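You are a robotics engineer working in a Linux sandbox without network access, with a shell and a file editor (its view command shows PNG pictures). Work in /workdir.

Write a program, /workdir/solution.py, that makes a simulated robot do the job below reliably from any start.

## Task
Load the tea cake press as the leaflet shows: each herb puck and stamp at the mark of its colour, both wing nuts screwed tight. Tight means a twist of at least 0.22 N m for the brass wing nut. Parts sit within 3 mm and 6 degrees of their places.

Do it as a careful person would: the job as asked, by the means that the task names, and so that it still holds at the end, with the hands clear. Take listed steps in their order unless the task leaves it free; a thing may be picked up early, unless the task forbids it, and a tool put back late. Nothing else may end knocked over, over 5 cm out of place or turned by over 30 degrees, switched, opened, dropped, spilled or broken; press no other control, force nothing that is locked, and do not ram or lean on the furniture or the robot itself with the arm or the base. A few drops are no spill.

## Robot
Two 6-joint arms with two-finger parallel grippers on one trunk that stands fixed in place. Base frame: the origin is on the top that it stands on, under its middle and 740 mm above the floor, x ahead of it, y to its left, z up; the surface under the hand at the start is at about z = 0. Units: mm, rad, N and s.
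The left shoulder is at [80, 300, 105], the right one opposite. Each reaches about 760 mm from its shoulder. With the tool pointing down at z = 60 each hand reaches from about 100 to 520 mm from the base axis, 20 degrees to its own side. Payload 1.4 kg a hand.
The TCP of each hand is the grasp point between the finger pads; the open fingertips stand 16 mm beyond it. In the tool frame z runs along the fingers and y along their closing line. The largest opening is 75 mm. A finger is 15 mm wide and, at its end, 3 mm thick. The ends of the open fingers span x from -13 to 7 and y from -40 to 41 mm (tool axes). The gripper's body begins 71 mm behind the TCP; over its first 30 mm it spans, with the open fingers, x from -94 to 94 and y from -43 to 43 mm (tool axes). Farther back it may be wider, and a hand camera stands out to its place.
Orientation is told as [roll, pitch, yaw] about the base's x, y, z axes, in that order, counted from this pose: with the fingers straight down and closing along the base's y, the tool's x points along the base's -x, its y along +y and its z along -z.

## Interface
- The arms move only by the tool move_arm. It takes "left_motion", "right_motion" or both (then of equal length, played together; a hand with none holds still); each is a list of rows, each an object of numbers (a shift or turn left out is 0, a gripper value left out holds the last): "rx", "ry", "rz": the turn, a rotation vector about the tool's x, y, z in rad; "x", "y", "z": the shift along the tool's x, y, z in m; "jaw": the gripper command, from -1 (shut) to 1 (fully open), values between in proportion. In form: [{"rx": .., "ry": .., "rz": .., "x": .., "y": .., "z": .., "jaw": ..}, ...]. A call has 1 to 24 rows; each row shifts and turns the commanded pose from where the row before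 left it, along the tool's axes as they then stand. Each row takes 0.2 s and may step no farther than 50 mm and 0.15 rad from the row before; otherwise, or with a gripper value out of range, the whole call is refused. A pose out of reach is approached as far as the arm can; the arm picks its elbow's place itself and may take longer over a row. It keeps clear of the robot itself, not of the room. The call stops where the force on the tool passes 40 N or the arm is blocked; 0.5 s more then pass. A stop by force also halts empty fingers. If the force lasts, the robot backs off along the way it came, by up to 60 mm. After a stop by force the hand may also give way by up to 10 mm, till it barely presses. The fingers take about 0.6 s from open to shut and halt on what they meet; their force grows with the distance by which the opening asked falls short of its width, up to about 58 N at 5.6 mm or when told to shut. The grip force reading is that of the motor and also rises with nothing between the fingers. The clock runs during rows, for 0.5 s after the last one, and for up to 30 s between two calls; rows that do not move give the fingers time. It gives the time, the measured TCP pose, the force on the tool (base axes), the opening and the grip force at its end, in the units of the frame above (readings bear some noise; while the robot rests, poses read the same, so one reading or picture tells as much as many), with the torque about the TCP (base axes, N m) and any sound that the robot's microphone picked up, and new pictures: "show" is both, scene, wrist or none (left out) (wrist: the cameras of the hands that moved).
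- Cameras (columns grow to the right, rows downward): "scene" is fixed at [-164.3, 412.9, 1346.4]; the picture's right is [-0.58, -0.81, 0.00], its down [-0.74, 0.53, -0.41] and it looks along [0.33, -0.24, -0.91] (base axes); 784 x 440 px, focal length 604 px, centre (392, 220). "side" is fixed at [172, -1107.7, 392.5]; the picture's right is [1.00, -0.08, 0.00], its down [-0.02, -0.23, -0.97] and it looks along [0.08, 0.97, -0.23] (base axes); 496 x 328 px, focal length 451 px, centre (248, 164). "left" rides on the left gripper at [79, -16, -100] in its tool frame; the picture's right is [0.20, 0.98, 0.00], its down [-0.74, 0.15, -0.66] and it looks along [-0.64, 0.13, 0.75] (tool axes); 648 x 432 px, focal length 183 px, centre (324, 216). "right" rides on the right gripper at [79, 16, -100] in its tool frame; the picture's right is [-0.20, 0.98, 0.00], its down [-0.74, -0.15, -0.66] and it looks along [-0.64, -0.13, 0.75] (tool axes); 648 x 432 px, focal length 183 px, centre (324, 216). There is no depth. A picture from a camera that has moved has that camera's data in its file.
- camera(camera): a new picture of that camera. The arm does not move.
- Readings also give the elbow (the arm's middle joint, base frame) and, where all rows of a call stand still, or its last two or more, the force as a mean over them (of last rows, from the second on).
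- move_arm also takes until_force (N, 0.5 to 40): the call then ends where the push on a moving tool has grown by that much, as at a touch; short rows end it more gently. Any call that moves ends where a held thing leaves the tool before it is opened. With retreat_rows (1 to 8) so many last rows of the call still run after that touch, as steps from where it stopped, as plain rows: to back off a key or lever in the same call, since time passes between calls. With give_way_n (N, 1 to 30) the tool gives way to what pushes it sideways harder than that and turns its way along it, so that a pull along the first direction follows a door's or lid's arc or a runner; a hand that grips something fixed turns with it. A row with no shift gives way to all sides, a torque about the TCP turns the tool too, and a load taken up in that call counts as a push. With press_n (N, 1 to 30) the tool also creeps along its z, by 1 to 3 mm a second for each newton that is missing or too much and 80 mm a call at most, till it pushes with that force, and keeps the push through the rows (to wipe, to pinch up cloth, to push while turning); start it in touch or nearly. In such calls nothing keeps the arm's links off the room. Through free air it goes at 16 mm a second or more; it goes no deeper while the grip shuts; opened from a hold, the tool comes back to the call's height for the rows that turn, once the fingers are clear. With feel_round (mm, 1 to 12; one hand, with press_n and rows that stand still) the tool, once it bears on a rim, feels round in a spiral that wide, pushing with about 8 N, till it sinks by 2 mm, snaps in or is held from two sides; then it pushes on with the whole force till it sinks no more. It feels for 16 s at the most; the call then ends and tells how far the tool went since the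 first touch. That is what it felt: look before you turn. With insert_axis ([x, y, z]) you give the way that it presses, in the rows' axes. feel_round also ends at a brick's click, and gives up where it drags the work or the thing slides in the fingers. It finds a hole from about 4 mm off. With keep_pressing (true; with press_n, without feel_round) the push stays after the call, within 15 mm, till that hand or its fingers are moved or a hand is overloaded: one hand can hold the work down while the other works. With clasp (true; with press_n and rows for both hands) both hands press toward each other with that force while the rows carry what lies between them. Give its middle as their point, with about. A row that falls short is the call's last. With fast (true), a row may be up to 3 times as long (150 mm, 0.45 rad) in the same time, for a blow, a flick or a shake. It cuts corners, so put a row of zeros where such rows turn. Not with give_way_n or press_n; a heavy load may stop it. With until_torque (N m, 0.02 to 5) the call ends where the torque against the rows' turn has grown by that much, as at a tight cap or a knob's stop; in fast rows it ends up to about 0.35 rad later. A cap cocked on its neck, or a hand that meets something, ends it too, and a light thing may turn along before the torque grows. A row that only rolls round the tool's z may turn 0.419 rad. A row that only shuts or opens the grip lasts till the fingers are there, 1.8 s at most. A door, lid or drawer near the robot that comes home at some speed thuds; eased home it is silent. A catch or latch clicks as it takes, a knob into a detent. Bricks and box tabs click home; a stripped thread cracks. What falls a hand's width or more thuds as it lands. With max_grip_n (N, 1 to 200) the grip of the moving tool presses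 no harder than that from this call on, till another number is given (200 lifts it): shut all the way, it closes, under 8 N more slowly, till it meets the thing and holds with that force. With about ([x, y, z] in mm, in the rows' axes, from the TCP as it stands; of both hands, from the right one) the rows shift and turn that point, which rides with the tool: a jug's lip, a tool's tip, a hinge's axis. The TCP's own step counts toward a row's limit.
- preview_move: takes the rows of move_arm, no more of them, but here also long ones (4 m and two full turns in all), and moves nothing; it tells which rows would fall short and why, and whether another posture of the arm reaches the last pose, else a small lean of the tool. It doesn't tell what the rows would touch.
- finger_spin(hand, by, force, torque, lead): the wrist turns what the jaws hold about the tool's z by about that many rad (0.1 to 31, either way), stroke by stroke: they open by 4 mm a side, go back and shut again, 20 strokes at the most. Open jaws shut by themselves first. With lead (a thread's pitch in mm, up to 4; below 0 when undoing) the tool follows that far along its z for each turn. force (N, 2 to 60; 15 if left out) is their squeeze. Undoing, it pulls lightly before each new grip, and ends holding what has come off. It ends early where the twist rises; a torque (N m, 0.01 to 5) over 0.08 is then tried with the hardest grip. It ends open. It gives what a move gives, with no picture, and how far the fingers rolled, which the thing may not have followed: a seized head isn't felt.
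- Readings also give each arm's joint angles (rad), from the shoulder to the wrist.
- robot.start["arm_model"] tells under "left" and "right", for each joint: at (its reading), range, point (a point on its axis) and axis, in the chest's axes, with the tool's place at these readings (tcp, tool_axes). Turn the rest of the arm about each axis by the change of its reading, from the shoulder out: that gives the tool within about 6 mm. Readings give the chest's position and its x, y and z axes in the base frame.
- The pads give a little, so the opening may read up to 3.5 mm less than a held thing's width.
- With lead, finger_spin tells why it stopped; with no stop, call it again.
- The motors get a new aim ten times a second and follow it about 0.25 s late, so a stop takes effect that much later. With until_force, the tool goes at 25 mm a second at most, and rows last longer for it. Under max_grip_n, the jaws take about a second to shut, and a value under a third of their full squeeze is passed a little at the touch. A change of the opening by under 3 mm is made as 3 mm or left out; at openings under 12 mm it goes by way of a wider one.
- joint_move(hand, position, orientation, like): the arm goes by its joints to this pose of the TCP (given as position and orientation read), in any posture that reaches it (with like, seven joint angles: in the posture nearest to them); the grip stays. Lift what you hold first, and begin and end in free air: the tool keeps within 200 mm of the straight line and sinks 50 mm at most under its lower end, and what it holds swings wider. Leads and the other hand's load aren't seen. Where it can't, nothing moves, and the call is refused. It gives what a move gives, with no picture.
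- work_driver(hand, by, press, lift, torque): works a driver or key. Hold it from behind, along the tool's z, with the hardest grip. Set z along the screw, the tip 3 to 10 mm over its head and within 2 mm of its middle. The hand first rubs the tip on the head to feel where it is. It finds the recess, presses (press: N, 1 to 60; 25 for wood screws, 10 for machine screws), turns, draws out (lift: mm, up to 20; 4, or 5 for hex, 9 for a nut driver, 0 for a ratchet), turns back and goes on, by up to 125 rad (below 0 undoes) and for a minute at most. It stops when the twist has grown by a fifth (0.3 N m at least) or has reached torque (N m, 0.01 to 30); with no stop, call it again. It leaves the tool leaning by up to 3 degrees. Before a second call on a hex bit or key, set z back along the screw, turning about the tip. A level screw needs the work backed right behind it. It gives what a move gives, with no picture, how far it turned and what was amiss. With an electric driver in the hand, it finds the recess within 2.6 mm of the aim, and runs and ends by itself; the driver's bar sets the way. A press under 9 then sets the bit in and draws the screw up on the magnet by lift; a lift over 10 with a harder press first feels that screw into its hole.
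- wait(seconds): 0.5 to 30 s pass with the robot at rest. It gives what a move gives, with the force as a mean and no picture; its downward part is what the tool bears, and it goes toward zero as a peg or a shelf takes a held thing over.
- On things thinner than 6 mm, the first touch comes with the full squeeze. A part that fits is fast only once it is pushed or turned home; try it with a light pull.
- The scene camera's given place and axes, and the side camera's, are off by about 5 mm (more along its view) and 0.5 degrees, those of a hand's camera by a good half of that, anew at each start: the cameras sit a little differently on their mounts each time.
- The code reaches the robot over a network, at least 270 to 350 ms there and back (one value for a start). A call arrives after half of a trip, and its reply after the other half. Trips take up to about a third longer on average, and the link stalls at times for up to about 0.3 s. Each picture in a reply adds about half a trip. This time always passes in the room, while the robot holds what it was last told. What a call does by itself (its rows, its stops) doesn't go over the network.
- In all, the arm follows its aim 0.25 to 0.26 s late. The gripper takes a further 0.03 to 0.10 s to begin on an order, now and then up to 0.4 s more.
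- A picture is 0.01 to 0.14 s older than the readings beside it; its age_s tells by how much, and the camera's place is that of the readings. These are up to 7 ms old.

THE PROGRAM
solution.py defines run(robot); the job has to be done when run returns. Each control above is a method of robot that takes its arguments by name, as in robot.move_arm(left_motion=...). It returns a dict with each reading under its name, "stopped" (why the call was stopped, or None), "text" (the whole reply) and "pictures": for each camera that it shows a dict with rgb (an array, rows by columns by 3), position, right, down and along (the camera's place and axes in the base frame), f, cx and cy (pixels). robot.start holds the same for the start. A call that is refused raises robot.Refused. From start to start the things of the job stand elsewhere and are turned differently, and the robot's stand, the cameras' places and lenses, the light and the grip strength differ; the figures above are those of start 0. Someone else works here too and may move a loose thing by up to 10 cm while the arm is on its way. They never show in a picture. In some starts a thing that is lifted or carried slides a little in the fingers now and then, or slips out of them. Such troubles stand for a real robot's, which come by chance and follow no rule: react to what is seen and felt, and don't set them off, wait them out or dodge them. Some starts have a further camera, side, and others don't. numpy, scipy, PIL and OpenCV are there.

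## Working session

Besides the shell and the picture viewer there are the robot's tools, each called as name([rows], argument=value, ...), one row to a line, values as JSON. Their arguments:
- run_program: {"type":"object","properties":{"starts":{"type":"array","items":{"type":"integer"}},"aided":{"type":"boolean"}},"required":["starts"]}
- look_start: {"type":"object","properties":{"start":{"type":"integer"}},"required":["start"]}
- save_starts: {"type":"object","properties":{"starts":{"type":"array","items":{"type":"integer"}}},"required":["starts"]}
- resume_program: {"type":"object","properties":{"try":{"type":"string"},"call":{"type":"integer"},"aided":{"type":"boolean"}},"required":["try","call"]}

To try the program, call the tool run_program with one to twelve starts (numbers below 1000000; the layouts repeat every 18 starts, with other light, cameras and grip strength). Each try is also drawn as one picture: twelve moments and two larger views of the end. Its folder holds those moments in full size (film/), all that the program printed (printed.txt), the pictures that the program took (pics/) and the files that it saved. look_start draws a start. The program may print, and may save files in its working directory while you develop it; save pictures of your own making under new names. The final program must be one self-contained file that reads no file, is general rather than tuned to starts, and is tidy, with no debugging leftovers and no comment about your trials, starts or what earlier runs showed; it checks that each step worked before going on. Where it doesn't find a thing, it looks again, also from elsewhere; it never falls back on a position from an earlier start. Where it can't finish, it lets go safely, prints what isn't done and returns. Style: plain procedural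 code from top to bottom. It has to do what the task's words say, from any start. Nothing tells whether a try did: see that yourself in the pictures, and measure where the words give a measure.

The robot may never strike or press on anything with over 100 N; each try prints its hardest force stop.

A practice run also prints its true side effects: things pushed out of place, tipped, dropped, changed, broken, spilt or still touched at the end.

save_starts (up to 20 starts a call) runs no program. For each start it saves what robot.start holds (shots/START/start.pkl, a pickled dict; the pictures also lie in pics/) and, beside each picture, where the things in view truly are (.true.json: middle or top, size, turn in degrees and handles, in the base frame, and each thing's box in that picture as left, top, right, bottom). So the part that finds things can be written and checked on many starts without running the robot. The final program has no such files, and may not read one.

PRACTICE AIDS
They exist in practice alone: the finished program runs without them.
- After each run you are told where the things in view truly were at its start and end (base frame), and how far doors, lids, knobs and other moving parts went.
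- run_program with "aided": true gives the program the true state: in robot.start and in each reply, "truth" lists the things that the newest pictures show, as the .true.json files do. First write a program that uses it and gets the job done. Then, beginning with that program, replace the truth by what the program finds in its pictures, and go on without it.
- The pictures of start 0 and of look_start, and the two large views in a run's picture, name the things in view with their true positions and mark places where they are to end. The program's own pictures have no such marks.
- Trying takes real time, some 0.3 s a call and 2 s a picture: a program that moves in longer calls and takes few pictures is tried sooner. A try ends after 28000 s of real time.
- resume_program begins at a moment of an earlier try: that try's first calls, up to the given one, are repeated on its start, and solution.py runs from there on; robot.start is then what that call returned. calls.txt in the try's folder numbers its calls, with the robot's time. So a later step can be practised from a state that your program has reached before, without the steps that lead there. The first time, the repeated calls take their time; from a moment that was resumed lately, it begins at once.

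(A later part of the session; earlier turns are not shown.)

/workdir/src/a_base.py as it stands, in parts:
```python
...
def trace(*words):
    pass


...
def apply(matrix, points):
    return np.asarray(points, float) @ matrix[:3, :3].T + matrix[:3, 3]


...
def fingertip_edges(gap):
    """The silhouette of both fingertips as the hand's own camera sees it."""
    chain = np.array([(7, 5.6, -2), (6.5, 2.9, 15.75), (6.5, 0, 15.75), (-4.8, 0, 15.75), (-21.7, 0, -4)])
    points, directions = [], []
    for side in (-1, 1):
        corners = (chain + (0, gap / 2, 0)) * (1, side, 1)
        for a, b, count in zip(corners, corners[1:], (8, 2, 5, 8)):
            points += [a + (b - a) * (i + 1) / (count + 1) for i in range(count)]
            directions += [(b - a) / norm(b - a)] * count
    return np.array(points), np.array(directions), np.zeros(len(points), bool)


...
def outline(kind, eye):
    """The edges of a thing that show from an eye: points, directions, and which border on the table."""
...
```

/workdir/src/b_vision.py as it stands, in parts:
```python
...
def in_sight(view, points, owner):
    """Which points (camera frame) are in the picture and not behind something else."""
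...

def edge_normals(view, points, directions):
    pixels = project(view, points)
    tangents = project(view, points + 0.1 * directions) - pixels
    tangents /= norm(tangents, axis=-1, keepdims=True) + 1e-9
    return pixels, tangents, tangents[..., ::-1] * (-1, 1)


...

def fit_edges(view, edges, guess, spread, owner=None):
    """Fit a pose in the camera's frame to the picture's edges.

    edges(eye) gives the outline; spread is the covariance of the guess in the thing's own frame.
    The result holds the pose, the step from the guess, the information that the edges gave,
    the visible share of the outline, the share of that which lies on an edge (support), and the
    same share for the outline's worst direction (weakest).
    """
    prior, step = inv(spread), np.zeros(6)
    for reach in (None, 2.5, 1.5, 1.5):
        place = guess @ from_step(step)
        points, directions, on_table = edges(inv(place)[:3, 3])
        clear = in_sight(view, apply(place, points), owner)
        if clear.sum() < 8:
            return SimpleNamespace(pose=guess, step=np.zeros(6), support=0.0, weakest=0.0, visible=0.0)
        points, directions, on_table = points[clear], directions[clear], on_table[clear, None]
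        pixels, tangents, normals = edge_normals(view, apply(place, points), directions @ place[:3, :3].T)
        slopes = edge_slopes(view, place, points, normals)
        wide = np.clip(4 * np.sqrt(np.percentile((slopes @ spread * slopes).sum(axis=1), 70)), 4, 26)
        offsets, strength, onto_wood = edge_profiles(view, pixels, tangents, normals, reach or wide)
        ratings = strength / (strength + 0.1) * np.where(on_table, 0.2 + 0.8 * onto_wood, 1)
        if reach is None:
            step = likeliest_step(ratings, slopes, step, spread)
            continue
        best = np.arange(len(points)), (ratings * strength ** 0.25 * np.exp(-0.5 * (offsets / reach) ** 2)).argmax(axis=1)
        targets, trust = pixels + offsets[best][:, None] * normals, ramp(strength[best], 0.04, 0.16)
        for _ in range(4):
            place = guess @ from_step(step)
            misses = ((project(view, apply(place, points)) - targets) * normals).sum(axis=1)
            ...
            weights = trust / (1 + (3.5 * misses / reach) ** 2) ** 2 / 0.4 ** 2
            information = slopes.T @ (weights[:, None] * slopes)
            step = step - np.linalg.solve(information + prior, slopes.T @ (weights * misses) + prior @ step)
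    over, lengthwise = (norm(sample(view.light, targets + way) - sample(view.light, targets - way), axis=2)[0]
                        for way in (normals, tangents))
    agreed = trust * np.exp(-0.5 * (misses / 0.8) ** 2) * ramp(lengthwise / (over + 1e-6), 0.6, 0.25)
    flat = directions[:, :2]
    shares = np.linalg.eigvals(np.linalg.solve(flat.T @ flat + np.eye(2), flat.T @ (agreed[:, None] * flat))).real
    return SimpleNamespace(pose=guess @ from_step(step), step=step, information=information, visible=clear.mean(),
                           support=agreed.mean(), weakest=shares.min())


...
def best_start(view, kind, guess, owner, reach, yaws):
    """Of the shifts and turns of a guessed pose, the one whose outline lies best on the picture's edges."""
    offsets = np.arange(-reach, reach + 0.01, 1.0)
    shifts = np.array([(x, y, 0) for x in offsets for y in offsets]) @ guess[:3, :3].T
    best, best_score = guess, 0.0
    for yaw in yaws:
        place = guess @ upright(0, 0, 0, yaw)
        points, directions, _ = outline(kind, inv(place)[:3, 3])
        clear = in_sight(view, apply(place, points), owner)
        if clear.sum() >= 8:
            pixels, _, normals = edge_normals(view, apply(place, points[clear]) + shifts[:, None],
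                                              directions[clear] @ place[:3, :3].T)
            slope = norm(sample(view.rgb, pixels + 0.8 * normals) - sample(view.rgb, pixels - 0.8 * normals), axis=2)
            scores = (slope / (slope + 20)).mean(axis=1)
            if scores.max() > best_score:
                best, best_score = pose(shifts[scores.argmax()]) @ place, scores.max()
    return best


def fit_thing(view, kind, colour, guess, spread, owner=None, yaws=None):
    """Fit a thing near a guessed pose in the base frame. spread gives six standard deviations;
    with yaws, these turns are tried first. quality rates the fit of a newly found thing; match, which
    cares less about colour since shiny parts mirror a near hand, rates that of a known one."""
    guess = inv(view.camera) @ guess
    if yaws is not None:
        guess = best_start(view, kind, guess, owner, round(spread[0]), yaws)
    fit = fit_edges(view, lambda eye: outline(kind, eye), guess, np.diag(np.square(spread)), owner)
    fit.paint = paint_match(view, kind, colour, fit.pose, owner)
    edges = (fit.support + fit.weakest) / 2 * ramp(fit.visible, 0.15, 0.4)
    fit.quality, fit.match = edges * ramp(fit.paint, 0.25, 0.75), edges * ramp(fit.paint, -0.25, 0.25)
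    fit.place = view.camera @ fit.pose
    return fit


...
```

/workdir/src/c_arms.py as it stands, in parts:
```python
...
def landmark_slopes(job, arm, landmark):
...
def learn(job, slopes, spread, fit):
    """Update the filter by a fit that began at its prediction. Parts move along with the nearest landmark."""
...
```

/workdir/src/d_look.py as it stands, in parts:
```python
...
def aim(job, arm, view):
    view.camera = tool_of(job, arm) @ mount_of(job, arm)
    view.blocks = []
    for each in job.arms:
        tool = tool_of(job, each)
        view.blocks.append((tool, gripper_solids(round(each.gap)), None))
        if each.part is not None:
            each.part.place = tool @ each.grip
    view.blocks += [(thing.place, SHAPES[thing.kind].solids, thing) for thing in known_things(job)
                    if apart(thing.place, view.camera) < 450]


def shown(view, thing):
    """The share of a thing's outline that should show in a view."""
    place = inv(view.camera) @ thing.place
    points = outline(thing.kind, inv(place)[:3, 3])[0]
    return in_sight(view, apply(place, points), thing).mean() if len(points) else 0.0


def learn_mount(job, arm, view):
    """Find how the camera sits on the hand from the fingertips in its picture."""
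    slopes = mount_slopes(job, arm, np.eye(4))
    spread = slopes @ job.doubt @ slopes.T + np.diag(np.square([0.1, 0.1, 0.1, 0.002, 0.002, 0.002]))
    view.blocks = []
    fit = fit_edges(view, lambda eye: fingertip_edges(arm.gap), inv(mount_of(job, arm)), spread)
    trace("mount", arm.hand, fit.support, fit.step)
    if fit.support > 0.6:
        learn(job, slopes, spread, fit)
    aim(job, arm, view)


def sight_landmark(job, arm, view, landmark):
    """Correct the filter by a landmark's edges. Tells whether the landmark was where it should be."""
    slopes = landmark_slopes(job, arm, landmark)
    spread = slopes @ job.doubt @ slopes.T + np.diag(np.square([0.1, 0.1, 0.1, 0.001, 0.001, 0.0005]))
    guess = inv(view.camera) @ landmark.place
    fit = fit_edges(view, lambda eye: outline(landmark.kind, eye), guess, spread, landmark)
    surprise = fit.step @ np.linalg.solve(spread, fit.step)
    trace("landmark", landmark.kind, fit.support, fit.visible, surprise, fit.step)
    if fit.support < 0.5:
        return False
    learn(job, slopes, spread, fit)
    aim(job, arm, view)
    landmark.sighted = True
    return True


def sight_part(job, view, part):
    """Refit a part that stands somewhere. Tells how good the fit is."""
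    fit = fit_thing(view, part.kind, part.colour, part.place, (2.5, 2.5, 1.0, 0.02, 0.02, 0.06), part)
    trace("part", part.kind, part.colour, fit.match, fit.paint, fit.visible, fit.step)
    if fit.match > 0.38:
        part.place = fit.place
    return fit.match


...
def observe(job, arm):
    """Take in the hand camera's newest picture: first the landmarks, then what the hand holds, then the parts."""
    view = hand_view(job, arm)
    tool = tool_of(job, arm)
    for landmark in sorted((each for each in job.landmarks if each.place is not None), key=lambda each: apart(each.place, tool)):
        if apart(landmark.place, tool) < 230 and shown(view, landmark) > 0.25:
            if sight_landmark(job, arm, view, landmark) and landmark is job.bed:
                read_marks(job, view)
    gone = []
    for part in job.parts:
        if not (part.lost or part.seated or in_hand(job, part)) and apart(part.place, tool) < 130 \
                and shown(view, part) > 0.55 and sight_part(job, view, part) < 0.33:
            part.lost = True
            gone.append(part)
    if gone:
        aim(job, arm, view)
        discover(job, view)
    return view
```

```bash
cd /workdir; cat > ed.py <<'EOF'
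def sub(f,a,b,n=1):
    s=open(f).read(); assert s.count(a)>=1,(f,a); open(f,'w').write(s.replace(a,b) if n==0 else s.replace(a,b,n))
def cut(f,a,b,new):
    s=open(f).read(); i=s.index(a); j=s.index(b,i+1) if b else len(s); open(f,'w').write(s[:i]+new+s[j:])
A,B,C,D,E,F,G,H,I,J=['/workdir/src/'+x for x in 'a_base.py b_vision.py c_arms.py d_look.py e_move.py f_survey.py g_grasp.py h_insert.py i_nuts.py j_run.py'.split()]
EOF
python - <<'EOF'
from ed import *
sub(B,'''def edge_normals(''','''def seen_edges(view, kind, owner, riders, place):
    """The edges that show of a thing at a pose (camera frame) and of the parts that are fixed to it,
    in the thing's frame: (points, directions, which border on the table, visible share of the thing)."""
    pieces = []
    for each, thing, relative in [(kind, owner, np.eye(4))] + [(part.kind, part, inv(owner.place) @ part.place) for part in riders]:
        points, directions, on_table = outline(each, inv(place @ relative)[:3, 3])
        clear = in_sight(view, apply(place @ relative, points), thing)
        pieces.append((apply(relative, points[clear]), directions[clear] @ relative[:3, :3].T, on_table[clear],
                       [clear.sum() / max(len(clear), 1)]))
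    points, directions, on_table, shares = (np.concatenate(column) for column in zip(*pieces))
    return points, directions, on_table, shares[0]


def edge_normals(''')
sub(B,"def fit_edges(view, edges, guess, spread, owner=None):","def fit_edges(view, edges, guess, spread):")
sub(B,"edges(eye) gives the outline; spread","edges(pose) gives what shows of the outline; spread")
sub(B,"""        points, directions, on_table = edges(inv(place)[:3, 3])
        clear = in_sight(view, apply(place, points), owner)
        if clear.sum() < 8:
            return SimpleNamespace(pose=guess, step=np.zeros(6), support=0.0, weakest=0.0, visible=0.0)
        points, directions, on_table = points[clear], directions[clear], on_table[clear, None]
""","""        points, directions, on_table, visible = edges(place)
        if len(points) < 8:
            return SimpleNamespace(pose=guess, step=np.zeros(6), support=0.0, weakest=0.0, visible=0.0)
""")
sub(B,"np.where(on_table, 0.2","np.where(on_table[:, None], 0.2")
sub(B,"visible=clear.mean(),","visible=visible,")
sub(B,"fit_edges(view, lambda eye: outline(kind, eye), guess, np.diag(np.square(spread)), owner)","fit_edges(view, partial(seen_edges, view, kind, owner, []), guess, np.diag(np.square(spread)))")
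sub(B,"""        points, directions, _ = outline(kind, inv(place)[:3, 3])
        clear = in_sight(view, apply(place, points), owner)
        if clear.sum() >= 8:
            pixels, _, normals = edge_normals(view, apply(place, points[clear]) + shifts[:, None],
                                              directions[clear] @ place[:3, :3].T)
""","""        points, directions, _, _ = seen_edges(view, kind, owner, [], place)
        if len(points) >= 8:
            pixels, _, normals = edge_normals(view, apply(place, points) + shifts[:, None], directions @ place[:3, :3].T)
""")
sub(A,"return np.array(points), np.array(directions), np.zeros(len(points), bool)","return np.array(points), np.array(directions), np.zeros(len(points), bool), 1.0")
cut(D,"def shown(","def learn_mount(",'''def shown(view, thing):
    """The share of a thing's outline that should show in a view."""
    return seen_edges(view, thing.kind, thing, [], inv(view.camera) @ thing.place)[3]


''')
sub(D,"""    view.blocks = []
    fit = fit_edges(view, lambda eye: fingertip_edges(arm.gap)""","""    fit = fit_edges(view, lambda _: fingertip_edges(arm.gap)""")
cut(D,"def sight_landmark(","def sight_part(",'''def sight_landmark(job, arm, view, landmark):
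    """Correct the filter by a landmark's edges. Tells whether the landmark was where it should be."""
    slopes = landmark_slopes(job, arm, landmark)
    spread = slopes @ job.doubt @ slopes.T + np.diag(np.square([0.1, 0.1, 0.1, 0.001, 0.001, 0.0005]))
    riders = [part for part in job.seated.values() if part.kind in ("ring", "beam") and landmark is job.bed]
    fit = fit_edges(view, partial(seen_edges, view, landmark.kind, landmark, riders), inv(view.camera) @ landmark.place, spread)
    trace("landmark", landmark.kind, fit.support, fit.visible, fit.step @ np.linalg.solve(spread, fit.step), fit.step)
    landmark.missed = fit.support < 0.42
    if not landmark.missed:
        learn(job, slopes, spread, fit)
        aim(job, arm, view)
        landmark.sighted = True
    return not landmark.missed


''')
sub(D,"shown(view, landmark) > 0.25:","shown(view, landmark) > (0.12 if landmark is job.bed else 0.25):")
EOF
./build.sh; time python t_bedfit.py 008_start1 009_start1 012_start1
```

```text
008_start1 51 left puck [1.7 1.4 -0.4] xy [2.4 2.4 2.4 2.4] z [-2.5 -2.5 -2.5 -2.5]
008_start1 52 left puck [2.6 1.2 -1.3] xy [3.0 3.0 3.0 3.0] z [-3.3 -3.3 -3.3 -3.3]
008_start1 101 right stamp [-1.7 3.6 2.1] xy [1.1 1.4 22.8 1.1] z [-1.3 -0.7 17.7 -1.2]
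008_start1 124 left beam [0.4 -1.2 -2.2] xy [0.8 0.8 2.6 0.7] z [-4.0 -4.8 -6.3 -4.4]
008_start1 125 left beam [0.6 -1.3 -2.4] xy [2.0 5.3 2.4 0.3] z [-7.6 -3.9 -7.6 -4.2]
008_start1 126 left beam [1.2 -0.3 -2.1] xy [0.9 2.1 2.5 2.9] z [-3.3 -7.9 -6.9 1.1]
012_start1 161 left nut [1.6 -0.7 2.2] xy [2.8 2.9 2.9 3.0] z [2.4 2.4 2.4 2.4]
012_start1 162 left nut [2.9 0.4 0.8] xy [2.6 2.7 2.7 2.7] z [1.8 1.8 1.9 1.9]
ring 9 xy med 0.78 p90 0.94 >2.5: 0.00 z med -1.63 iqr 2.83
puck 9 xy med 1.06 p90 2.69 >2.5: 0.11 z med -2.32 iqr 0.41
stamp 9 xy med 0.82 p90 1.40 >2.5: 0.03 z med -1.31 iqr 1.24
beam 3 xy med 2.08 p90 2.91 >2.5: 0.25 z med -4.56 iqr 3.11
collar 7 xy med 1.21 p90 1.65 >2.5: 0.00 z med 0.08 iqr 0.40
nut 12 xy med 1.28 p90 2.72 >2.5: 0.17 z med 0.75 iqr 0.97
real	0m21.267s
user	0m39.185s
sys	0m0.146s
```

```bash
cd /workdir; ls; wc -l src/*.py; cat build.sh; cat ed.py; cat devrun.py; cat solution.py
```

```text
__pycache__
bed0.py
bed1.py
build.sh
cal1.py
dev.py
devrun.py
ed.py
fing.py
fit0.py
geo1.py
geo2.py
geo3.py
geo4.py
io_.py
kin.py
mont.py
pics
resume.txt
runs
shots
sol.py
solution.py
src
start0
t_bedfit.py
t_det.py
t_disc.py
t_disc2.py
t_held.py
t_log.py
t_log2.py
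t_log3.py
t_model.py
t_nut.py
t_nut2.py
t_reach.py
t_view.py
tr.py
v
  241 src/a_base.py
  262 src/b_vision.py
  171 src/c_arms.py
  169 src/d_look.py
  160 src/e_move.py
   55 src/f_survey.py
  153 src/g_grasp.py
  126 src/h_insert.py
   93 src/i_nuts.py
 1430 total
#!/bin/bash
cd /workdir; cat src/[a-z]_*.py > sol.py
def sub(f,a,b,n=1):
    s=open(f).read(); assert s.count(a)>=1,(f,a); open(f,'w').write(s.replace(a,b) if n==0 else s.replace(a,b,n))
def cut(f,a,b,new):
    s=open(f).read(); i=s.index(a); j=s.index(b,i+1) if b else len(s); open(f,'w').write(s[:i]+new+s[j:])
A,B,C,D,E,F,G,H,I,J=['/workdir/src/'+x for x in 'a_base.py b_vision.py c_arms.py d_look.py e_move.py f_survey.py g_grasp.py h_insert.py i_nuts.py j_run.py'.split()]
import sys,os,pickle,time,traceback,copy,cv2,numpy as np
sys.path.insert(0,'/workdir')
import sol,dev
class Proxy:
    def __init__(s,robot,n0=0):
        s.r=robot; s.start=robot.start; s.Refused=robot.Refused; s.n=n0; s.log=[]; s.t=open('trace.txt','w'); s.pics=0; s.job=None; s.bed=None; s.t0=time.time(); s.keep(robot.start,'start',{})
    def keep(s,r,name,k):
        r=dict(r); r['pictures']={c:dict(p,rgb=cv2.imencode('.png',p['rgb'])[1]) for c,p in r.get('pictures',{}).items()}; r['call']=(s.n,name,k); s.pics+=len(r['pictures'])
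        if s.job is not None: r['job']=s.freeze()
        s.log.append(r)
    def freeze(s):
        j=copy.copy(s.job); j.robot=None; j.reply={k:v for k,v in j.reply.items() if k!='pictures'}; return pickle.dumps(j)
    def trace(s,*w): s.t.write('%d '%s.n+' '.join(map(dev.fmt,w))+'\n'); s.t.flush()
    def __getattr__(s,name):
        f=getattr(s.r,name)
        def call(**k):
            r=f(**k); s.n+=1; s.keep(r,name,k)
            h='left' if 'left_motion' in k else 'right' if 'right_motion' in k else k.get('hand')
            if h and h+'_position' in r:
                s.trace('>',name,h,len(k.get(h+'_motion',[])),{a:b for a,b in k.items() if a not in(h+'_motion','show','hand')} or '',np.array(r[h+'_position']),'F',np.array(r[h+'_wrist_force']),'Mz',r[h+'_moment'][2],'gap',r[h+'_finger_gap'],r[h+'_grasp_force'],r['stopped'] or '',*[l for l in r['text'].split('\n') if 'reach' in l or 'ound' in l or 'eard' in l])
            if r.get('truth') and s.job is not None and h: s.truth(r,h)
            return r
        return call
    def truth(s,r,h):
        T=[dev.tt(t)+(t,) for t in r['truth']]
        for t in T:
            if t[0]=='bed': s.bed=t[2]
        p=sol.pose(r[h+'_position'])
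        for k,c,pl,t in T:
            if k in sol.HEIGHT and sol.apart(pl,p)<28 and abs(t['centre'][2]-p[2,3])<50 and getattr(s,'bed',None) is not None:
                q=(np.linalg.inv(s.bed)@pl)[:3,3]
                if abs(q[0])<130 and abs(q[1])<50: s.trace('TRUTH',k,q,'tilt',t['tilt'],'yaw',t['yaw'])
def main(robot,body):
    res=open('/workdir/resume.txt').read().split() if robot.start['clock']>0 else None
    p=Proxy(robot,int(res[1]) if res else 0); sol.trace=p.trace
    if res:
        L=pickle.load(open(f'/workdir/runs/{res[0]}/log.pkl','rb'))
        job=pickle.loads([r for r in L if r['call'][0]==p.n+1][0]['job']); job.robot=p; job.reply=robot.start; del L
    else: job=sol.make_job(p)
    p.job=job
    try: body(job)
    except Exception: traceback.print_exc(limit=-3,file=sys.stdout)
    finally:
        p.log.append(dict(call=(p.n+1,'end',{}),job=p.freeze(),pictures={}))
        pickle.dump(p.log,open('log.pkl','wb')); print('calls',p.n,'pics',p.pics,'real %.0f s'%(time.time()-p.t0),'clock',job.reply.get('clock'))
import sys
sys.path.insert(0,'/workdir')
import devrun,sol,dev
from sol import *
def probe(job,arm,nut,limit):
    for k in range(6):
        tight=stroke(job,arm,nut,np.pi,0.21,58)
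        if tight: break
        swing_back(job,arm,nut)
    for j in range(25):
        turn_nut(job,arm,nut,0.05)
        m=job.reply['left_moment'][2]; sol.trace('M',m,nut.turned/np.pi)
        if m>limit or 'crack' in job.reply['text'] or room_to_turn(arm,nut)<-0.3: break
    swing_back(job,arm,nut)
def body(job):
    arm=job.arms[0]
    for i in (0,1): load(job,'nut',i)
    for i,limit in ((1,.3),(0,.45),(1,.5),(0,.5)):
        nut=job.seated['nut',i]; sol.trace('STEP',i,limit)
        if apart(tool_of(job,arm),nut.place)>30: reach_nut(job,arm,nut)
        probe(job,arm,nut,limit)
def run(robot): devrun.main(robot,body)
```

```bash
cd /workdir; cat src/a_base.py src/b_vision.py
```

```text
"""Load the tea cake press as its leaflet shows.

Order: mould rings on the seats, pucks and then stamps into the rings at the mark of
their colour, the beam over the posts, the collars, and the wing nuts screwed tight.

The joint readings are a few degrees off, so the hand cameras do the fine work: the
known outlines of the bed, the boards and the parts are fitted to the edges in each
picture, and a Kalman filter learns the arms' errors from these fits.

Units are mm and rad. A pose is a 4 x 4 matrix. A thing's origin is the middle of its
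foot, with z up and x along its length.
"""
from functools import lru_cache, partial
from itertools import permutations
from types import SimpleNamespace

import cv2
import numpy as np
from numpy.linalg import inv, norm
from scipy.spatial import ConvexHull

HANDS = ("left", "right")
COLOURS = ("red", "yellow", "green")

BOARD_TOP, BED_TOP, POST_TOP = 8.0, 18.0, 118.0
SEATS_X, POSTS_X = (-54.0, 0.0, 54.0), (-102.0, 102.0)
HEIGHT = dict(ring=34.0, puck=16.0, stamp=38.0, beam=14.0, collar=14.0, nut=24.0)
GRIP_WIDTH = dict(ring=45.5, puck=35.0, stamp=27.5, beam=28.0, collar=22.0, nut=21.0)
TIP, PAD = 16.0, 10.0
FULL_GAP = 75.0


def trace(*words):
    pass


class Mishap(Exception):
    """A step went otherwise than planned and has to be tried anew."""


class Stuck(Exception):
    """A step cannot be done."""


# ---------------------------------------------------------------- poses

def turn(vector):
    return cv2.Rodrigues(np.asarray(vector, float))[0]


def pose(position=(0, 0, 0), rotation=(0, 0, 0)):
    result = np.eye(4)
    result[:3, :3] = turn(rotation)
    result[:3, 3] = position
    return result


def upright(x, y, z, yaw=0.0):
    return pose((x, y, z), (0, 0, yaw))


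def from_step(step):
    return pose(step[:3], step[3:])


def to_step(matrix):
    """The shift and the rotation vector of a pose."""
    r = matrix[:3, :3]
    axis = np.array([r[2, 1] - r[1, 2], r[0, 2] - r[2, 0], r[1, 0] - r[0, 1]]) / 2
    angle = np.arctan2(norm(axis), (np.trace(r) - 1) / 2)
    return np.r_[matrix[:3, 3], axis * angle / max(norm(axis), 1e-12)]


def apply(matrix, points):
    return np.asarray(points, float) @ matrix[:3, :3].T + matrix[:3, 3]


def lifted(matrix, height):
    return pose((0, 0, height)) @ matrix


def wrap(angle):
    return (angle + np.pi) % (2 * np.pi) - np.pi


def heading(matrix):
    return np.arctan2(matrix[1, 0], matrix[0, 0])


def tilt_of(matrix):
    return np.arccos(np.clip(matrix[2, 2], -1, 1))


def apart(a, b):
    return norm(a[:2, 3] - b[:2, 3])


FINGERS_DOWN = np.diag([-1.0, 1.0, -1.0, 1.0])


# ---------------------------------------------------------------- shapes

def solid(vertices):
    """A convex body: its corners and the planes of its faces."""
    vertices = np.array(vertices, float)
    planes = np.unique(np.round(ConvexHull(vertices).equations, 4), axis=0)
    return SimpleNamespace(vertices=vertices, planes=planes)


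def circle(radius, z, count, x=0.0, y=0.0):
    angles = np.arange(count) * 2 * np.pi / count
    return np.c_[x + radius * np.cos(angles), y + radius * np.sin(angles), np.full(count, z)]


def drum(radius, low, high, bevel=0.0, x=0.0):
    levels = [(radius - bevel, low), (radius, low + bevel), (radius, high - bevel), (radius - bevel, high)]
    return solid(np.vstack([circle(r * 1.004, z, 28, x) for r, z in sorted(set(levels))]))


def oblong(half_x, half_y, z, x=0.0, y=0.0):
    return np.array([(x + i * half_x, y + j * half_y, z) for i, j in ((-1, -1), (1, -1), (1, 1), (-1, 1))])


def slab(half_x, half_y, low, high, x=0.0, y=0.0):
    return solid(np.vstack([oblong(half_x, half_y, z, x, y) for z in (low, high)]))


def wing(side):
    profile = ((9, 2), (19, 7.5), (23.2, 13.5), (24, 22), (19, 23.5), (16.5, 23), (9, 14.5))
    return solid([(side * x, y, z) for x, z in profile for y in (-2.2, 2.2)])


def along(corners, spacing):
    """Evenly spaced points round a closed polygon, with its direction at each."""
    sides = np.roll(corners, -1, axis=0) - corners
    lengths = norm(sides, axis=1) + 1e-9
    ends = np.cumsum(lengths)
    count = max(int(ends[-1] / spacing), 6)
    travelled = (np.arange(count) + 0.5) * ends[-1] / count
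    side = np.searchsorted(ends, travelled)
    directions = sides[side] / lengths[side, None]
    return corners[side] + (travelled - ends[side] + lengths[side])[:, None] * directions, directions


def field(half_x, half_y, z, spacing, x=0.0, y=0.0):
    xs, ys = (np.linspace(-h, h, int(2 * h / spacing) + 2) for h in (half_x, half_y))
    return np.array([(x + i, y + j, z) for i in xs for j in ys])


def shape(solids, lines, paint, top, spacing):
    """solids give the silhouette and lines the further edges. paint lists (colour, points);
    the colour None is the part's own. top is the height at which it is searched for."""
    rims = [along(body.vertices[np.sort(cv2.convexHull(np.float32(body.vertices[:, :2]), returnPoints=False)[:, 0])], 8)[0]
            for body in solids]
    hull = np.vstack([np.c_[rim[:, :2], np.full(len(rim), z)] for body, rim in zip(solids, rims)
                      for z in np.linspace(body.vertices[:, 2].min(), body.vertices[:, 2].max(),
                                           2 + int(np.ptp(body.vertices[:, 2]) / 15))])
    return SimpleNamespace(solids=solids, lines=lines, paint=paint, top=top, spacing=spacing, hull=hull)


def mark_points(seat):
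    return field(16, 5, BED_TOP, 5, SEATS_X[seat], -36)


SHAPES = dict(
    board=shape([slab(133.3, 98.4, 4, 11.2)], [],
                [("grey", along(oblong(122, 88, 11), 10)[0]), ("warm", along(oblong(143, 108, 11), 10)[0])], 11, 8),
    bed=shape([slab(119.8, 47.9, 3, 16.8)] + [drum(4.92, BED_TOP - 1, POST_TOP, 1.2, x) for x in POSTS_X],
              [oblong(119.6, 47.7, 17.2)] + [oblong(20.07, 8.07, BED_TOP, x, -36) for x in SEATS_X] + [circle(16.88, 23.65, 40, x) for x in SEATS_X],
              [("dark", np.vstack([field(105, 6, BED_TOP, 12, 0, 34), field(8, 8, BED_TOP, 8, -98, -32),
                                   field(8, 8, BED_TOP, 8, 98, -32)])),
               ("coloured", np.vstack([mark_points(seat) for seat in range(3)]))], BED_TOP, 5.5),
    ring=shape([drum(22.7, 0, 33.7, 0.5)], [circle(19.75, 33.3, 40), circle(18.55, 0, 40)],
               [("grey", circle(21, 34, 24))], 33.5, 3.5),
    puck=shape([drum(17.45, 0, 16, 1.0)], [], [(None, circle(14.5, 16, 20)), (None, circle(7, 16, 8))], 15.5, 3),
    stamp=shape([drum(18.0, 0, 13, 0.2), drum(13.6, 12, 38, 1.3)], [circle(12.9, 37.7, 40)],
                [(None, np.vstack([circle(9, 38, 12), circle(13.7, 27, 16)])), ("warm", circle(18.1, 8, 20))], 37.5, 3),
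    beam=shape([slab(117.3, 13.6, 0.5, 13.7)], [circle(5.5, 14, 24, x) for x in POSTS_X] + [oblong(117, 13.2, 14)],
               [("grey", field(90, 8, 14, 12)), ("dark", np.vstack([circle(2, 14, 4, x) for x in POSTS_X]))], 14, 3.5),
    collar=shape([drum(11.0, 0, 14, 0.1)], [circle(6.4, 14, 24)], [("dark", circle(8.8, 14, 16))], 14, 2),
    nut=shape([drum(10.45, 0, 13.9), wing(-1), wing(1)], [circle(5.27, 13.9, 24), circle(10.45, 13.9, 32)],
              [("yellow", circle(8, 14, 16))], 14, 2))


@lru_cache(maxsize=None)
def gripper_solids(gap):
    """The two fingers and the body of a hand, in the tool's frame."""
    finger = ((6.5, 0, 16), (6.5, 3, 16), (-5, 0, 16), (-5, 3, 16), (7, 0, -70), (7, 26, -70), (7, 25, -55),
              (-74, 0, -70), (-74, 26, -70), (-60, 25, -55))
    return ([solid([(x, side * (gap / 2 + y), z) for x, y, z in finger]) for side in (-1, 1)]
            + [slab(52, max(48, gap / 2 + 26), -102, -62, -43), slab(45, 42, -210, -102, -45)])


def fingertip_edges(gap):
    """The silhouette of both fingertips as the hand's own camera sees it."""
    chain = np.array([(7, 5.6, -2), (6.5, 2.9, 15.75), (6.5, 0, 15.75), (-4.8, 0, 15.75), (-21.7, 0, -4)])
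    points, directions = [], []
    for side in (-1, 1):
        corners = (chain + (0, gap / 2, 0)) * (1, side, 1)
        for a, b, count in zip(corners, corners[1:], (8, 2, 5, 8)):
            points += [a + (b - a) * (i + 1) / (count + 1) for i in range(count)]
            directions += [(b - a) / norm(b - a)] * count
    return np.array(points), np.array(directions), np.zeros(len(points), bool), 1.0


def hidden(points, eye, body, grow):
    """Which points the convex body, grown by a margin, hides from the eye."""
    here = points @ body.planes[:, :3].T + body.planes[:, 3] - grow
    there = body.planes[:, :3] @ eye + body.planes[:, 3] - grow
    crossing = here / np.where(np.abs(here - there) < 1e-9, 1e-9, here - there)
    enters = np.where((here > 0) & (there <= 0), crossing, 0).max(axis=1)
    leaves = np.where((here <= 0) & (there > 0), crossing, 1).min(axis=1)
    return (enters < leaves) & ~((here > 0) & (there > 0)).any(axis=1)


def self_hidden(kind, points, eye):
    if kind == "ring":
        share = (HEIGHT["ring"] - points[:, 2]) / max(eye[2], 40)
        through_bore = norm(points[:, :2] + share[:, None] * (eye[:2] - points[:, :2]), axis=1) < 17
        return (points[:, 2] < 30) & (norm(points[:, :2], axis=1) < 20) & ~through_bore
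    return np.any([hidden(points, eye, body, -0.5) for body in SHAPES[kind].solids], axis=0)


def outline(kind, eye):
    """The edges of a thing that show from an eye: points, directions, and which border on the table."""
    model = SHAPES[kind]
    pieces = []
    for body in model.solids:
        rays = body.vertices - eye
        ahead = rays.mean(axis=0) / norm(rays.mean(axis=0))
        if kind in ("bed", "board", "beam") and np.ptp(body.vertices[:, 0]) > 100:
            ahead = np.array([0.0, 0.0, -1.0])
        right = np.cross(ahead, (0.6, 0.8, 0) if abs(ahead[2]) > 0.5 else (0, 0, 1))
        flat = np.c_[rays @ right, rays @ np.cross(ahead, right)] / np.maximum(rays @ ahead, 1)[:, None]
        order = cv2.convexHull(np.float32(1000 * flat), clockwise=True, returnPoints=False)[:, 0]
        pieces.append(along(body.vertices[order], model.spacing))
    pieces += [along(line, min(model.spacing, np.ptp(line[:, 0]) / 4)) for line in model.lines]
    points, directions = (np.vstack(part) for part in zip(*pieces))
    on_table = np.arange(len(points)) < (len(pieces[0][0]) if kind in ("bed", "board") else 0)
    keep = ~self_hidden(kind, points, eye)
    return points[keep], directions[keep], on_table[keep]


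# ---------------------------------------------------------------- pictures

def ramp(value, zero, one):
    return np.clip((value - zero) / (one - zero), 0, 1)


def make_view(picture, camera=None):
    """A white-balanced picture with its camera; blocks lists (pose, solids, owner) of what may hide things."""
    rgb = picture["rgb"].astype(np.float32)
    brightest = rgb.max(axis=2)
    greys = rgb[(brightest - rgb.min(axis=2) < 0.22 * brightest) & (brightest > 70) & (brightest < 245)]
    if len(greys) > 500:
        rgb *= np.float32(140 / np.percentile(greys.mean(axis=1), 70)
                          / np.median(greys / greys.mean(axis=1, keepdims=True), axis=0))
    if camera is None:
        camera = pose(picture["position"])
        camera[:3, :3] = np.array([picture["right"], picture["down"], picture["along"]]).T
    return SimpleNamespace(rgb=cv2.GaussianBlur(rgb, (0, 0), 0.7), camera=camera, blocks=[], f=picture["f"],
                           light=cv2.GaussianBlur((rgb / 128) ** 2.2, (0, 0), 0.5),
                           centre=np.array([picture["cx"], picture["cy"]]) - 0.5)


def colour_match(rgb, colour):
    """How well pixels show a colour, from 0 to 1."""
    red, green, blue = np.moveaxis(rgb + 3, -1, 0)
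    if colour == "red":
        return ramp(red / green, 1.5, 1.9)
    if colour == "green":
        return ramp(green / red, 1.08, 1.3) * ramp(green / blue, 1.08, 1.25)
    if colour == "yellow":
        return ramp(blue / green, 0.68, 0.52) * ramp(red / green, 1.7, 1.45) * ramp(red / green, 0.92, 1.0)
    if colour == "coloured":
        return np.max([colour_match(rgb, one) for one in COLOURS], axis=0)
    if colour == "warm":
        return ramp(red / blue, 1.25, 1.55)
    plain = ramp(red / blue, 1.5, 1.2) * ramp(green / blue, 1.35, 1.15)
    return plain * (ramp(green, 125, 95) if colour == "dark" else ramp(green, 45, 75))


def project(view, points):
    """Pixels of points given in the camera's frame."""
    return points[..., :2] / np.maximum(points[..., 2:], 1) * view.f + view.centre


def sample(image, pixels, method=cv2.INTER_LINEAR):
    pixels = np.float32(pixels if pixels.ndim == 3 else pixels[None])
    return cv2.remap(image, pixels[..., 0], pixels[..., 1], method, borderMode=cv2.BORDER_REPLICATE)


def in_frame(view, points):
    pixels = project(view, points)
    size = np.array(view.rgb.shape[1::-1])
    return (points[..., 2] > 15) & (pixels > 3).all(axis=-1) & (pixels < size - 4).all(axis=-1)


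def in_sight(view, points, owner):
    """Which points (camera frame) are in the picture and not behind something else."""
    clear = in_frame(view, points)
    world = apply(view.camera, points)
    for place, solids, thing in view.blocks:
        if thing is None or thing is not owner:
            back = inv(place)
            for body in solids:
                clear[clear] = ~hidden(apply(back, world[clear]), apply(back, view.camera[:3, 3]), body, 1.5)
    return clear


def seen_edges(view, kind, owner, riders, place):
    """The edges that show of a thing at a pose (camera frame) and of the parts that are fixed to it,
    in the thing's frame: (points, directions, which border on the table, visible share of the thing)."""
    pieces = []
    for each, thing, relative in [(kind, owner, np.eye(4))] + [(part.kind, part, inv(owner.place) @ part.place) for part in riders]:
        points, directions, on_table = outline(each, inv(place @ relative)[:3, 3])
        clear = in_sight(view, apply(place @ relative, points), thing)
        pieces.append((apply(relative, points[clear]), directions[clear] @ relative[:3, :3].T, on_table[clear],
                       [clear.sum() / max(len(clear), 1)]))
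    points, directions, on_table, shares = (np.concatenate(column) for column in zip(*pieces))
    return points, directions, on_table, shares[0]


def edge_normals(view, points, directions):
    pixels = project(view, points)
    tangents = project(view, points + 0.1 * directions) - pixels
    tangents /= norm(tangents, axis=-1, keepdims=True) + 1e-9
    return pixels, tangents, tangents[..., ::-1] * (-1, 1)


def edge_profiles(view, pixels, tangents, normals, reach):
    """The edges that cross each pixel's normal, every quarter pixel: (offsets, strength, step onto wood)."""
    steps = np.arange(-np.ceil(reach) - 2.5, np.ceil(reach) + 2.51, 0.25)
    line = pixels[:, None] + steps[None, :, None] * normals[:, None]
    before, on, after = (sample(view.light, line + k * tangents[:, None], cv2.INTER_CUBIC) for k in (-1, 0, 1))
    profile = (before + on + after) / 3
    warmth = (profile[..., 0] - profile[..., 2]) / (np.abs(profile[..., 0] + profile[..., 2]) + 0.02)
    slope = norm(profile[:, 9:-3] - profile[:, 5:-7], axis=2)
    left, at, right = slope[:, :-4], slope[:, 1:-3], slope[:, 2:-2]
    fine = np.clip(0.5 * (left - right) / np.minimum(left - 2 * at + right, -1e-9), -1, 1)
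    strength = (at >= left) * (at >= right) * at / np.sqrt(np.abs(profile[:, 8:-8]).mean(axis=2) + 0.03)
    aslant = norm(after - before, axis=2)[:, 8:-8] / (2 * at + 1e-6)
    return steps[8:-8] + 0.25 * fine, strength * ramp(aslant, 1.0, 0.4), ramp(warmth[:, 16:] - warmth[:, :-16], 0, 0.45)


def edge_slopes(view, place, points, normals):
    """How far each point moves along its normal in the picture for a small step of the thing."""
    seen = apply(place, points)
    depth = np.maximum(seen[:, 2:], 1)
    pull = np.c_[normals, -(normals * seen[:, :2]).sum(axis=1) / depth[:, 0]] * view.f / depth @ place[:3, :3]
    return np.c_[pull, np.cross(points, pull)]


def likeliest_step(ratings, slopes, step, spread):
    """Search at random, ever finer, for the step that lays the outline on the best rated edges."""
    dice, prior, middle = np.random.default_rng(0), inv(spread), ratings.shape[1] // 2
    steps = np.vstack([step, 1.4 * dice.standard_normal((600, 6)) @ np.linalg.cholesky(spread).T])
    for blur in (max(middle / 16, 1.5), 1.3, 0.9, 0.6, 0.6):
        table = cv2.GaussianBlur(np.float32(ratings), (0, 0), 4 * blur, sigmaY=0.01, borderType=cv2.BORDER_CONSTANT)
        columns = np.clip(np.int32(4 * (steps - step) @ slopes.T + middle + 0.5), 0, 2 * middle)
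        scores = (np.minimum(10 * blur * table, 1)[np.arange(len(slopes)), columns].mean(axis=1)
                  - 0.004 * (steps @ prior * steps).sum(axis=1))
        best = steps[np.argsort(-scores)[:30]]
        scatter = np.linalg.cholesky(inv(2 * prior + 8 * slopes.T @ slopes / len(slopes) / blur ** 2))
        steps = np.vstack([best, np.repeat(best, 12, axis=0) + dice.standard_normal((360, 6)) @ scatter.T])
    return best[0]


def fit_edges(view, edges, guess, spread):
    """Fit a pose in the camera's frame to the picture's edges.

    edges(pose) gives what shows of the outline; spread is the covariance of the guess in the thing's own frame.
    The result holds the pose, the step from the guess, the information that the edges gave,
    the visible share of the outline, the share of that which lies on an edge (support), and the
    same share for the outline's worst direction (weakest).
    """
    prior, step = inv(spread), np.zeros(6)
    for reach in (None, 2.5, 1.5, 1.5):
        place = guess @ from_step(step)
        points, directions, on_table, visible = edges(place)
        if len(points) < 8:
            return SimpleNamespace(pose=guess, step=np.zeros(6), support=0.0, weakest=0.0, visible=0.0)
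        pixels, tangents, normals = edge_normals(view, apply(place, points), directions @ place[:3, :3].T)
        slopes = edge_slopes(view, place, points, normals)
        wide = np.clip(4 * np.sqrt(np.percentile((slopes @ spread * slopes).sum(axis=1), 70)), 4, 26)
        offsets, strength, onto_wood = edge_profiles(view, pixels, tangents, normals, reach or wide)
        ratings = strength / (strength + 0.1) * np.where(on_table[:, None], 0.2 + 0.8 * onto_wood, 1)
        if reach is None:
            step = likeliest_step(ratings, slopes, step, spread)
            continue
        best = np.arange(len(points)), (ratings * strength ** 0.25 * np.exp(-0.5 * (offsets / reach) ** 2)).argmax(axis=1)
        targets, trust = pixels + offsets[best][:, None] * normals, ramp(strength[best], 0.04, 0.16)
        for _ in range(4):
            place = guess @ from_step(step)
            misses = ((project(view, apply(place, points)) - targets) * normals).sum(axis=1)
            slopes = edge_slopes(view, place, points, normals)
            weights = trust / (1 + (3.5 * misses / reach) ** 2) ** 2 / 0.4 ** 2
            information = slopes.T @ (weights[:, None] * slopes)
            step = step - np.linalg.solve(information + prior, slopes.T @ (weights * misses) + prior @ step)
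    over, lengthwise = (norm(sample(view.light, targets + way) - sample(view.light, targets - way), axis=2)[0]
                        for way in (normals, tangents))
    agreed = trust * np.exp(-0.5 * (misses / 0.8) ** 2) * ramp(lengthwise / (over + 1e-6), 0.6, 0.25)
    flat = directions[:, :2]
    shares = np.linalg.eigvals(np.linalg.solve(flat.T @ flat + np.eye(2), flat.T @ (agreed[:, None] * flat))).real
    return SimpleNamespace(pose=guess @ from_step(step), step=step, information=information, visible=visible,
                           support=agreed.mean(), weakest=shares.min())


def paint_match(view, kind, colour, place, owner):
    """How well the surfaces of a thing at this pose (camera frame) have their colours."""
    eye, matches = inv(place)[:3, 3], []
    edges = project(view, apply(place, outline(kind, eye)[0]))
    for name, points in SHAPES[kind].paint:
        seen = apply(place, points[~self_hidden(kind, points, eye)])
        pixels = project(view, seen[in_sight(view, seen, owner)])
        if len(pixels) >= 3 and len(edges):
            off_edge = norm(pixels[:, None] - edges, axis=2).min(axis=1).clip(0.1, 2.5) ** 2
            matches.append(np.average(colour_match(sample(view.rgb, pixels)[0], name or colour), weights=off_edge))
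    return min(matches, default=0.0)


def best_start(view, kind, guess, owner, reach, yaws):
    """Of the shifts and turns of a guessed pose, the one whose outline lies best on the picture's edges."""
    offsets = np.arange(-reach, reach + 0.01, 1.0)
    shifts = np.array([(x, y, 0) for x in offsets for y in offsets]) @ guess[:3, :3].T
    best, best_score = guess, 0.0
    for yaw in yaws:
        place = guess @ upright(0, 0, 0, yaw)
        points, directions, _, _ = seen_edges(view, kind, owner, [], place)
        if len(points) >= 8:
            pixels, _, normals = edge_normals(view, apply(place, points) + shifts[:, None], directions @ place[:3, :3].T)
            slope = norm(sample(view.rgb, pixels + 0.8 * normals) - sample(view.rgb, pixels - 0.8 * normals), axis=2)
            scores = (slope / (slope + 20)).mean(axis=1)
            if scores.max() > best_score:
                best, best_score = pose(shifts[scores.argmax()]) @ place, scores.max()
    return best


def fit_thing(view, kind, colour, guess, spread, owner=None, yaws=None):
    """Fit a thing near a guessed pose in the base frame. spread gives six standard deviations;
    with yaws, these turns are tried first. quality rates the fit of a newly found thing; match, which
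    cares less about colour since shiny parts mirror a near hand, rates that of a known one."""
    guess = inv(view.camera) @ guess
    if yaws is not None:
        guess = best_start(view, kind, guess, owner, round(spread[0]), yaws)
    fit = fit_edges(view, partial(seen_edges, view, kind, owner, []), guess, np.diag(np.square(spread)))
    fit.paint = paint_match(view, kind, colour, fit.pose, owner)
    edges = (fit.support + fit.weakest) / 2 * ramp(fit.visible, 0.15, 0.4)
    fit.quality, fit.match = edges * ramp(fit.paint, 0.25, 0.75), edges * ramp(fit.paint, -0.25, 0.25)
    fit.place = view.camera @ fit.pose
    return fit


# ---------------------------------------------------------------- searching a picture

TABLE_AREA = ((0.0, 560.0), (-480.0, 720.0))


def candidates(view, kind, colour, floor, count):
    """The likeliest upright poses of a thing, by matching its top against the picture seen from above."""
    model = SHAPES[kind]
    cell = 3.0 if kind in ("bed", "board", "beam") else 1.5
    sight = view.f * (3.3 if kind in ("bed", "board") else 2.3)
    xs, ys = (np.arange(max(low, eye - 0.8 * sight), min(high, eye + 0.8 * sight), cell)
              for (low, high), eye in zip(TABLE_AREA, view.camera[:2, 3]))
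    ground = np.dstack(np.meshgrid(xs, ys, [floor + model.top], indexing="ij"))
    seen = apply(inv(view.camera), ground)
    valid = np.float32(in_frame(view, seen) & (norm(seen, axis=2) < sight))
    plan = cv2.GaussianBlur(sample(view.rgb, project(view, seen)), (0, 0), 0.7)
    dx, dy = np.gradient(plan, axis=(0, 1))
    energy = (dx * dx + dy * dy).sum(axis=2) + 30
    edge_maps = [valid * (dx * dx - dy * dy).sum(axis=2) / energy, valid * (2 * dx * dy).sum(axis=2) / energy]
    paint = [(valid * colour_match(plan, name or colour), points[np.abs(points[:, 2] - model.top) < 4])
             for name, points in model.paint]
    points, directions, _ = outline(kind, np.array([0, 0, 5000.0]))
    level = np.abs(points[:, 2] - model.top) < (10 if kind in ("bed", "board") else 3)
    if kind == "nut":
        level &= norm(points[:, :2], axis=1) < 11
    points, angles = points[level], np.arctan2(directions[level, 1], directions[level, 0])
    half = int(norm(points[:, :2], axis=1).max() / cell) + 6

    def correlate(image, at, weights):
        kernel = np.zeros((2 * half + 1,) * 2, np.float32)
        np.add.at(kernel, tuple(np.int32(np.round(at[:, :2] / cell) + half).T), weights / len(at))
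        return cv2.filter2D(image, -1, kernel, borderType=cv2.BORDER_CONSTANT)

    yaws = dict(bed=np.arange(0, 360, 4), board=np.arange(0, 180, 3), beam=np.arange(0, 180, 2)).get(kind, [0])
    best, best_yaw = np.zeros(valid.shape), np.zeros(valid.shape)
    for yaw in np.radians(yaws):
        spin = upright(0, 0, 0, yaw)
        score = -sum(correlate(image, apply(spin, points), wave(2 * (angles + yaw)))
                     for image, wave in zip(edge_maps, (np.cos, np.sin)))
        for image, at in paint:
            if len(at):
                score = np.maximum(score, 0) * (0.05 + correlate(image, apply(spin, at), 1.0))
        best_yaw[score > best] = yaw
        best = np.maximum(best, score)
    found = []
    while len(found) < count and best.max() > 0.02:
        i, j = np.unravel_index(best.argmax(), best.shape)
        found.append(upright(xs[i], ys[j], floor, best_yaw[i, j]))
        best[np.hypot(*np.meshgrid(xs - xs[i], ys - ys[j], indexing="ij")) < (60 if kind in ("bed", "board") else 15)] = 0
    return found
```

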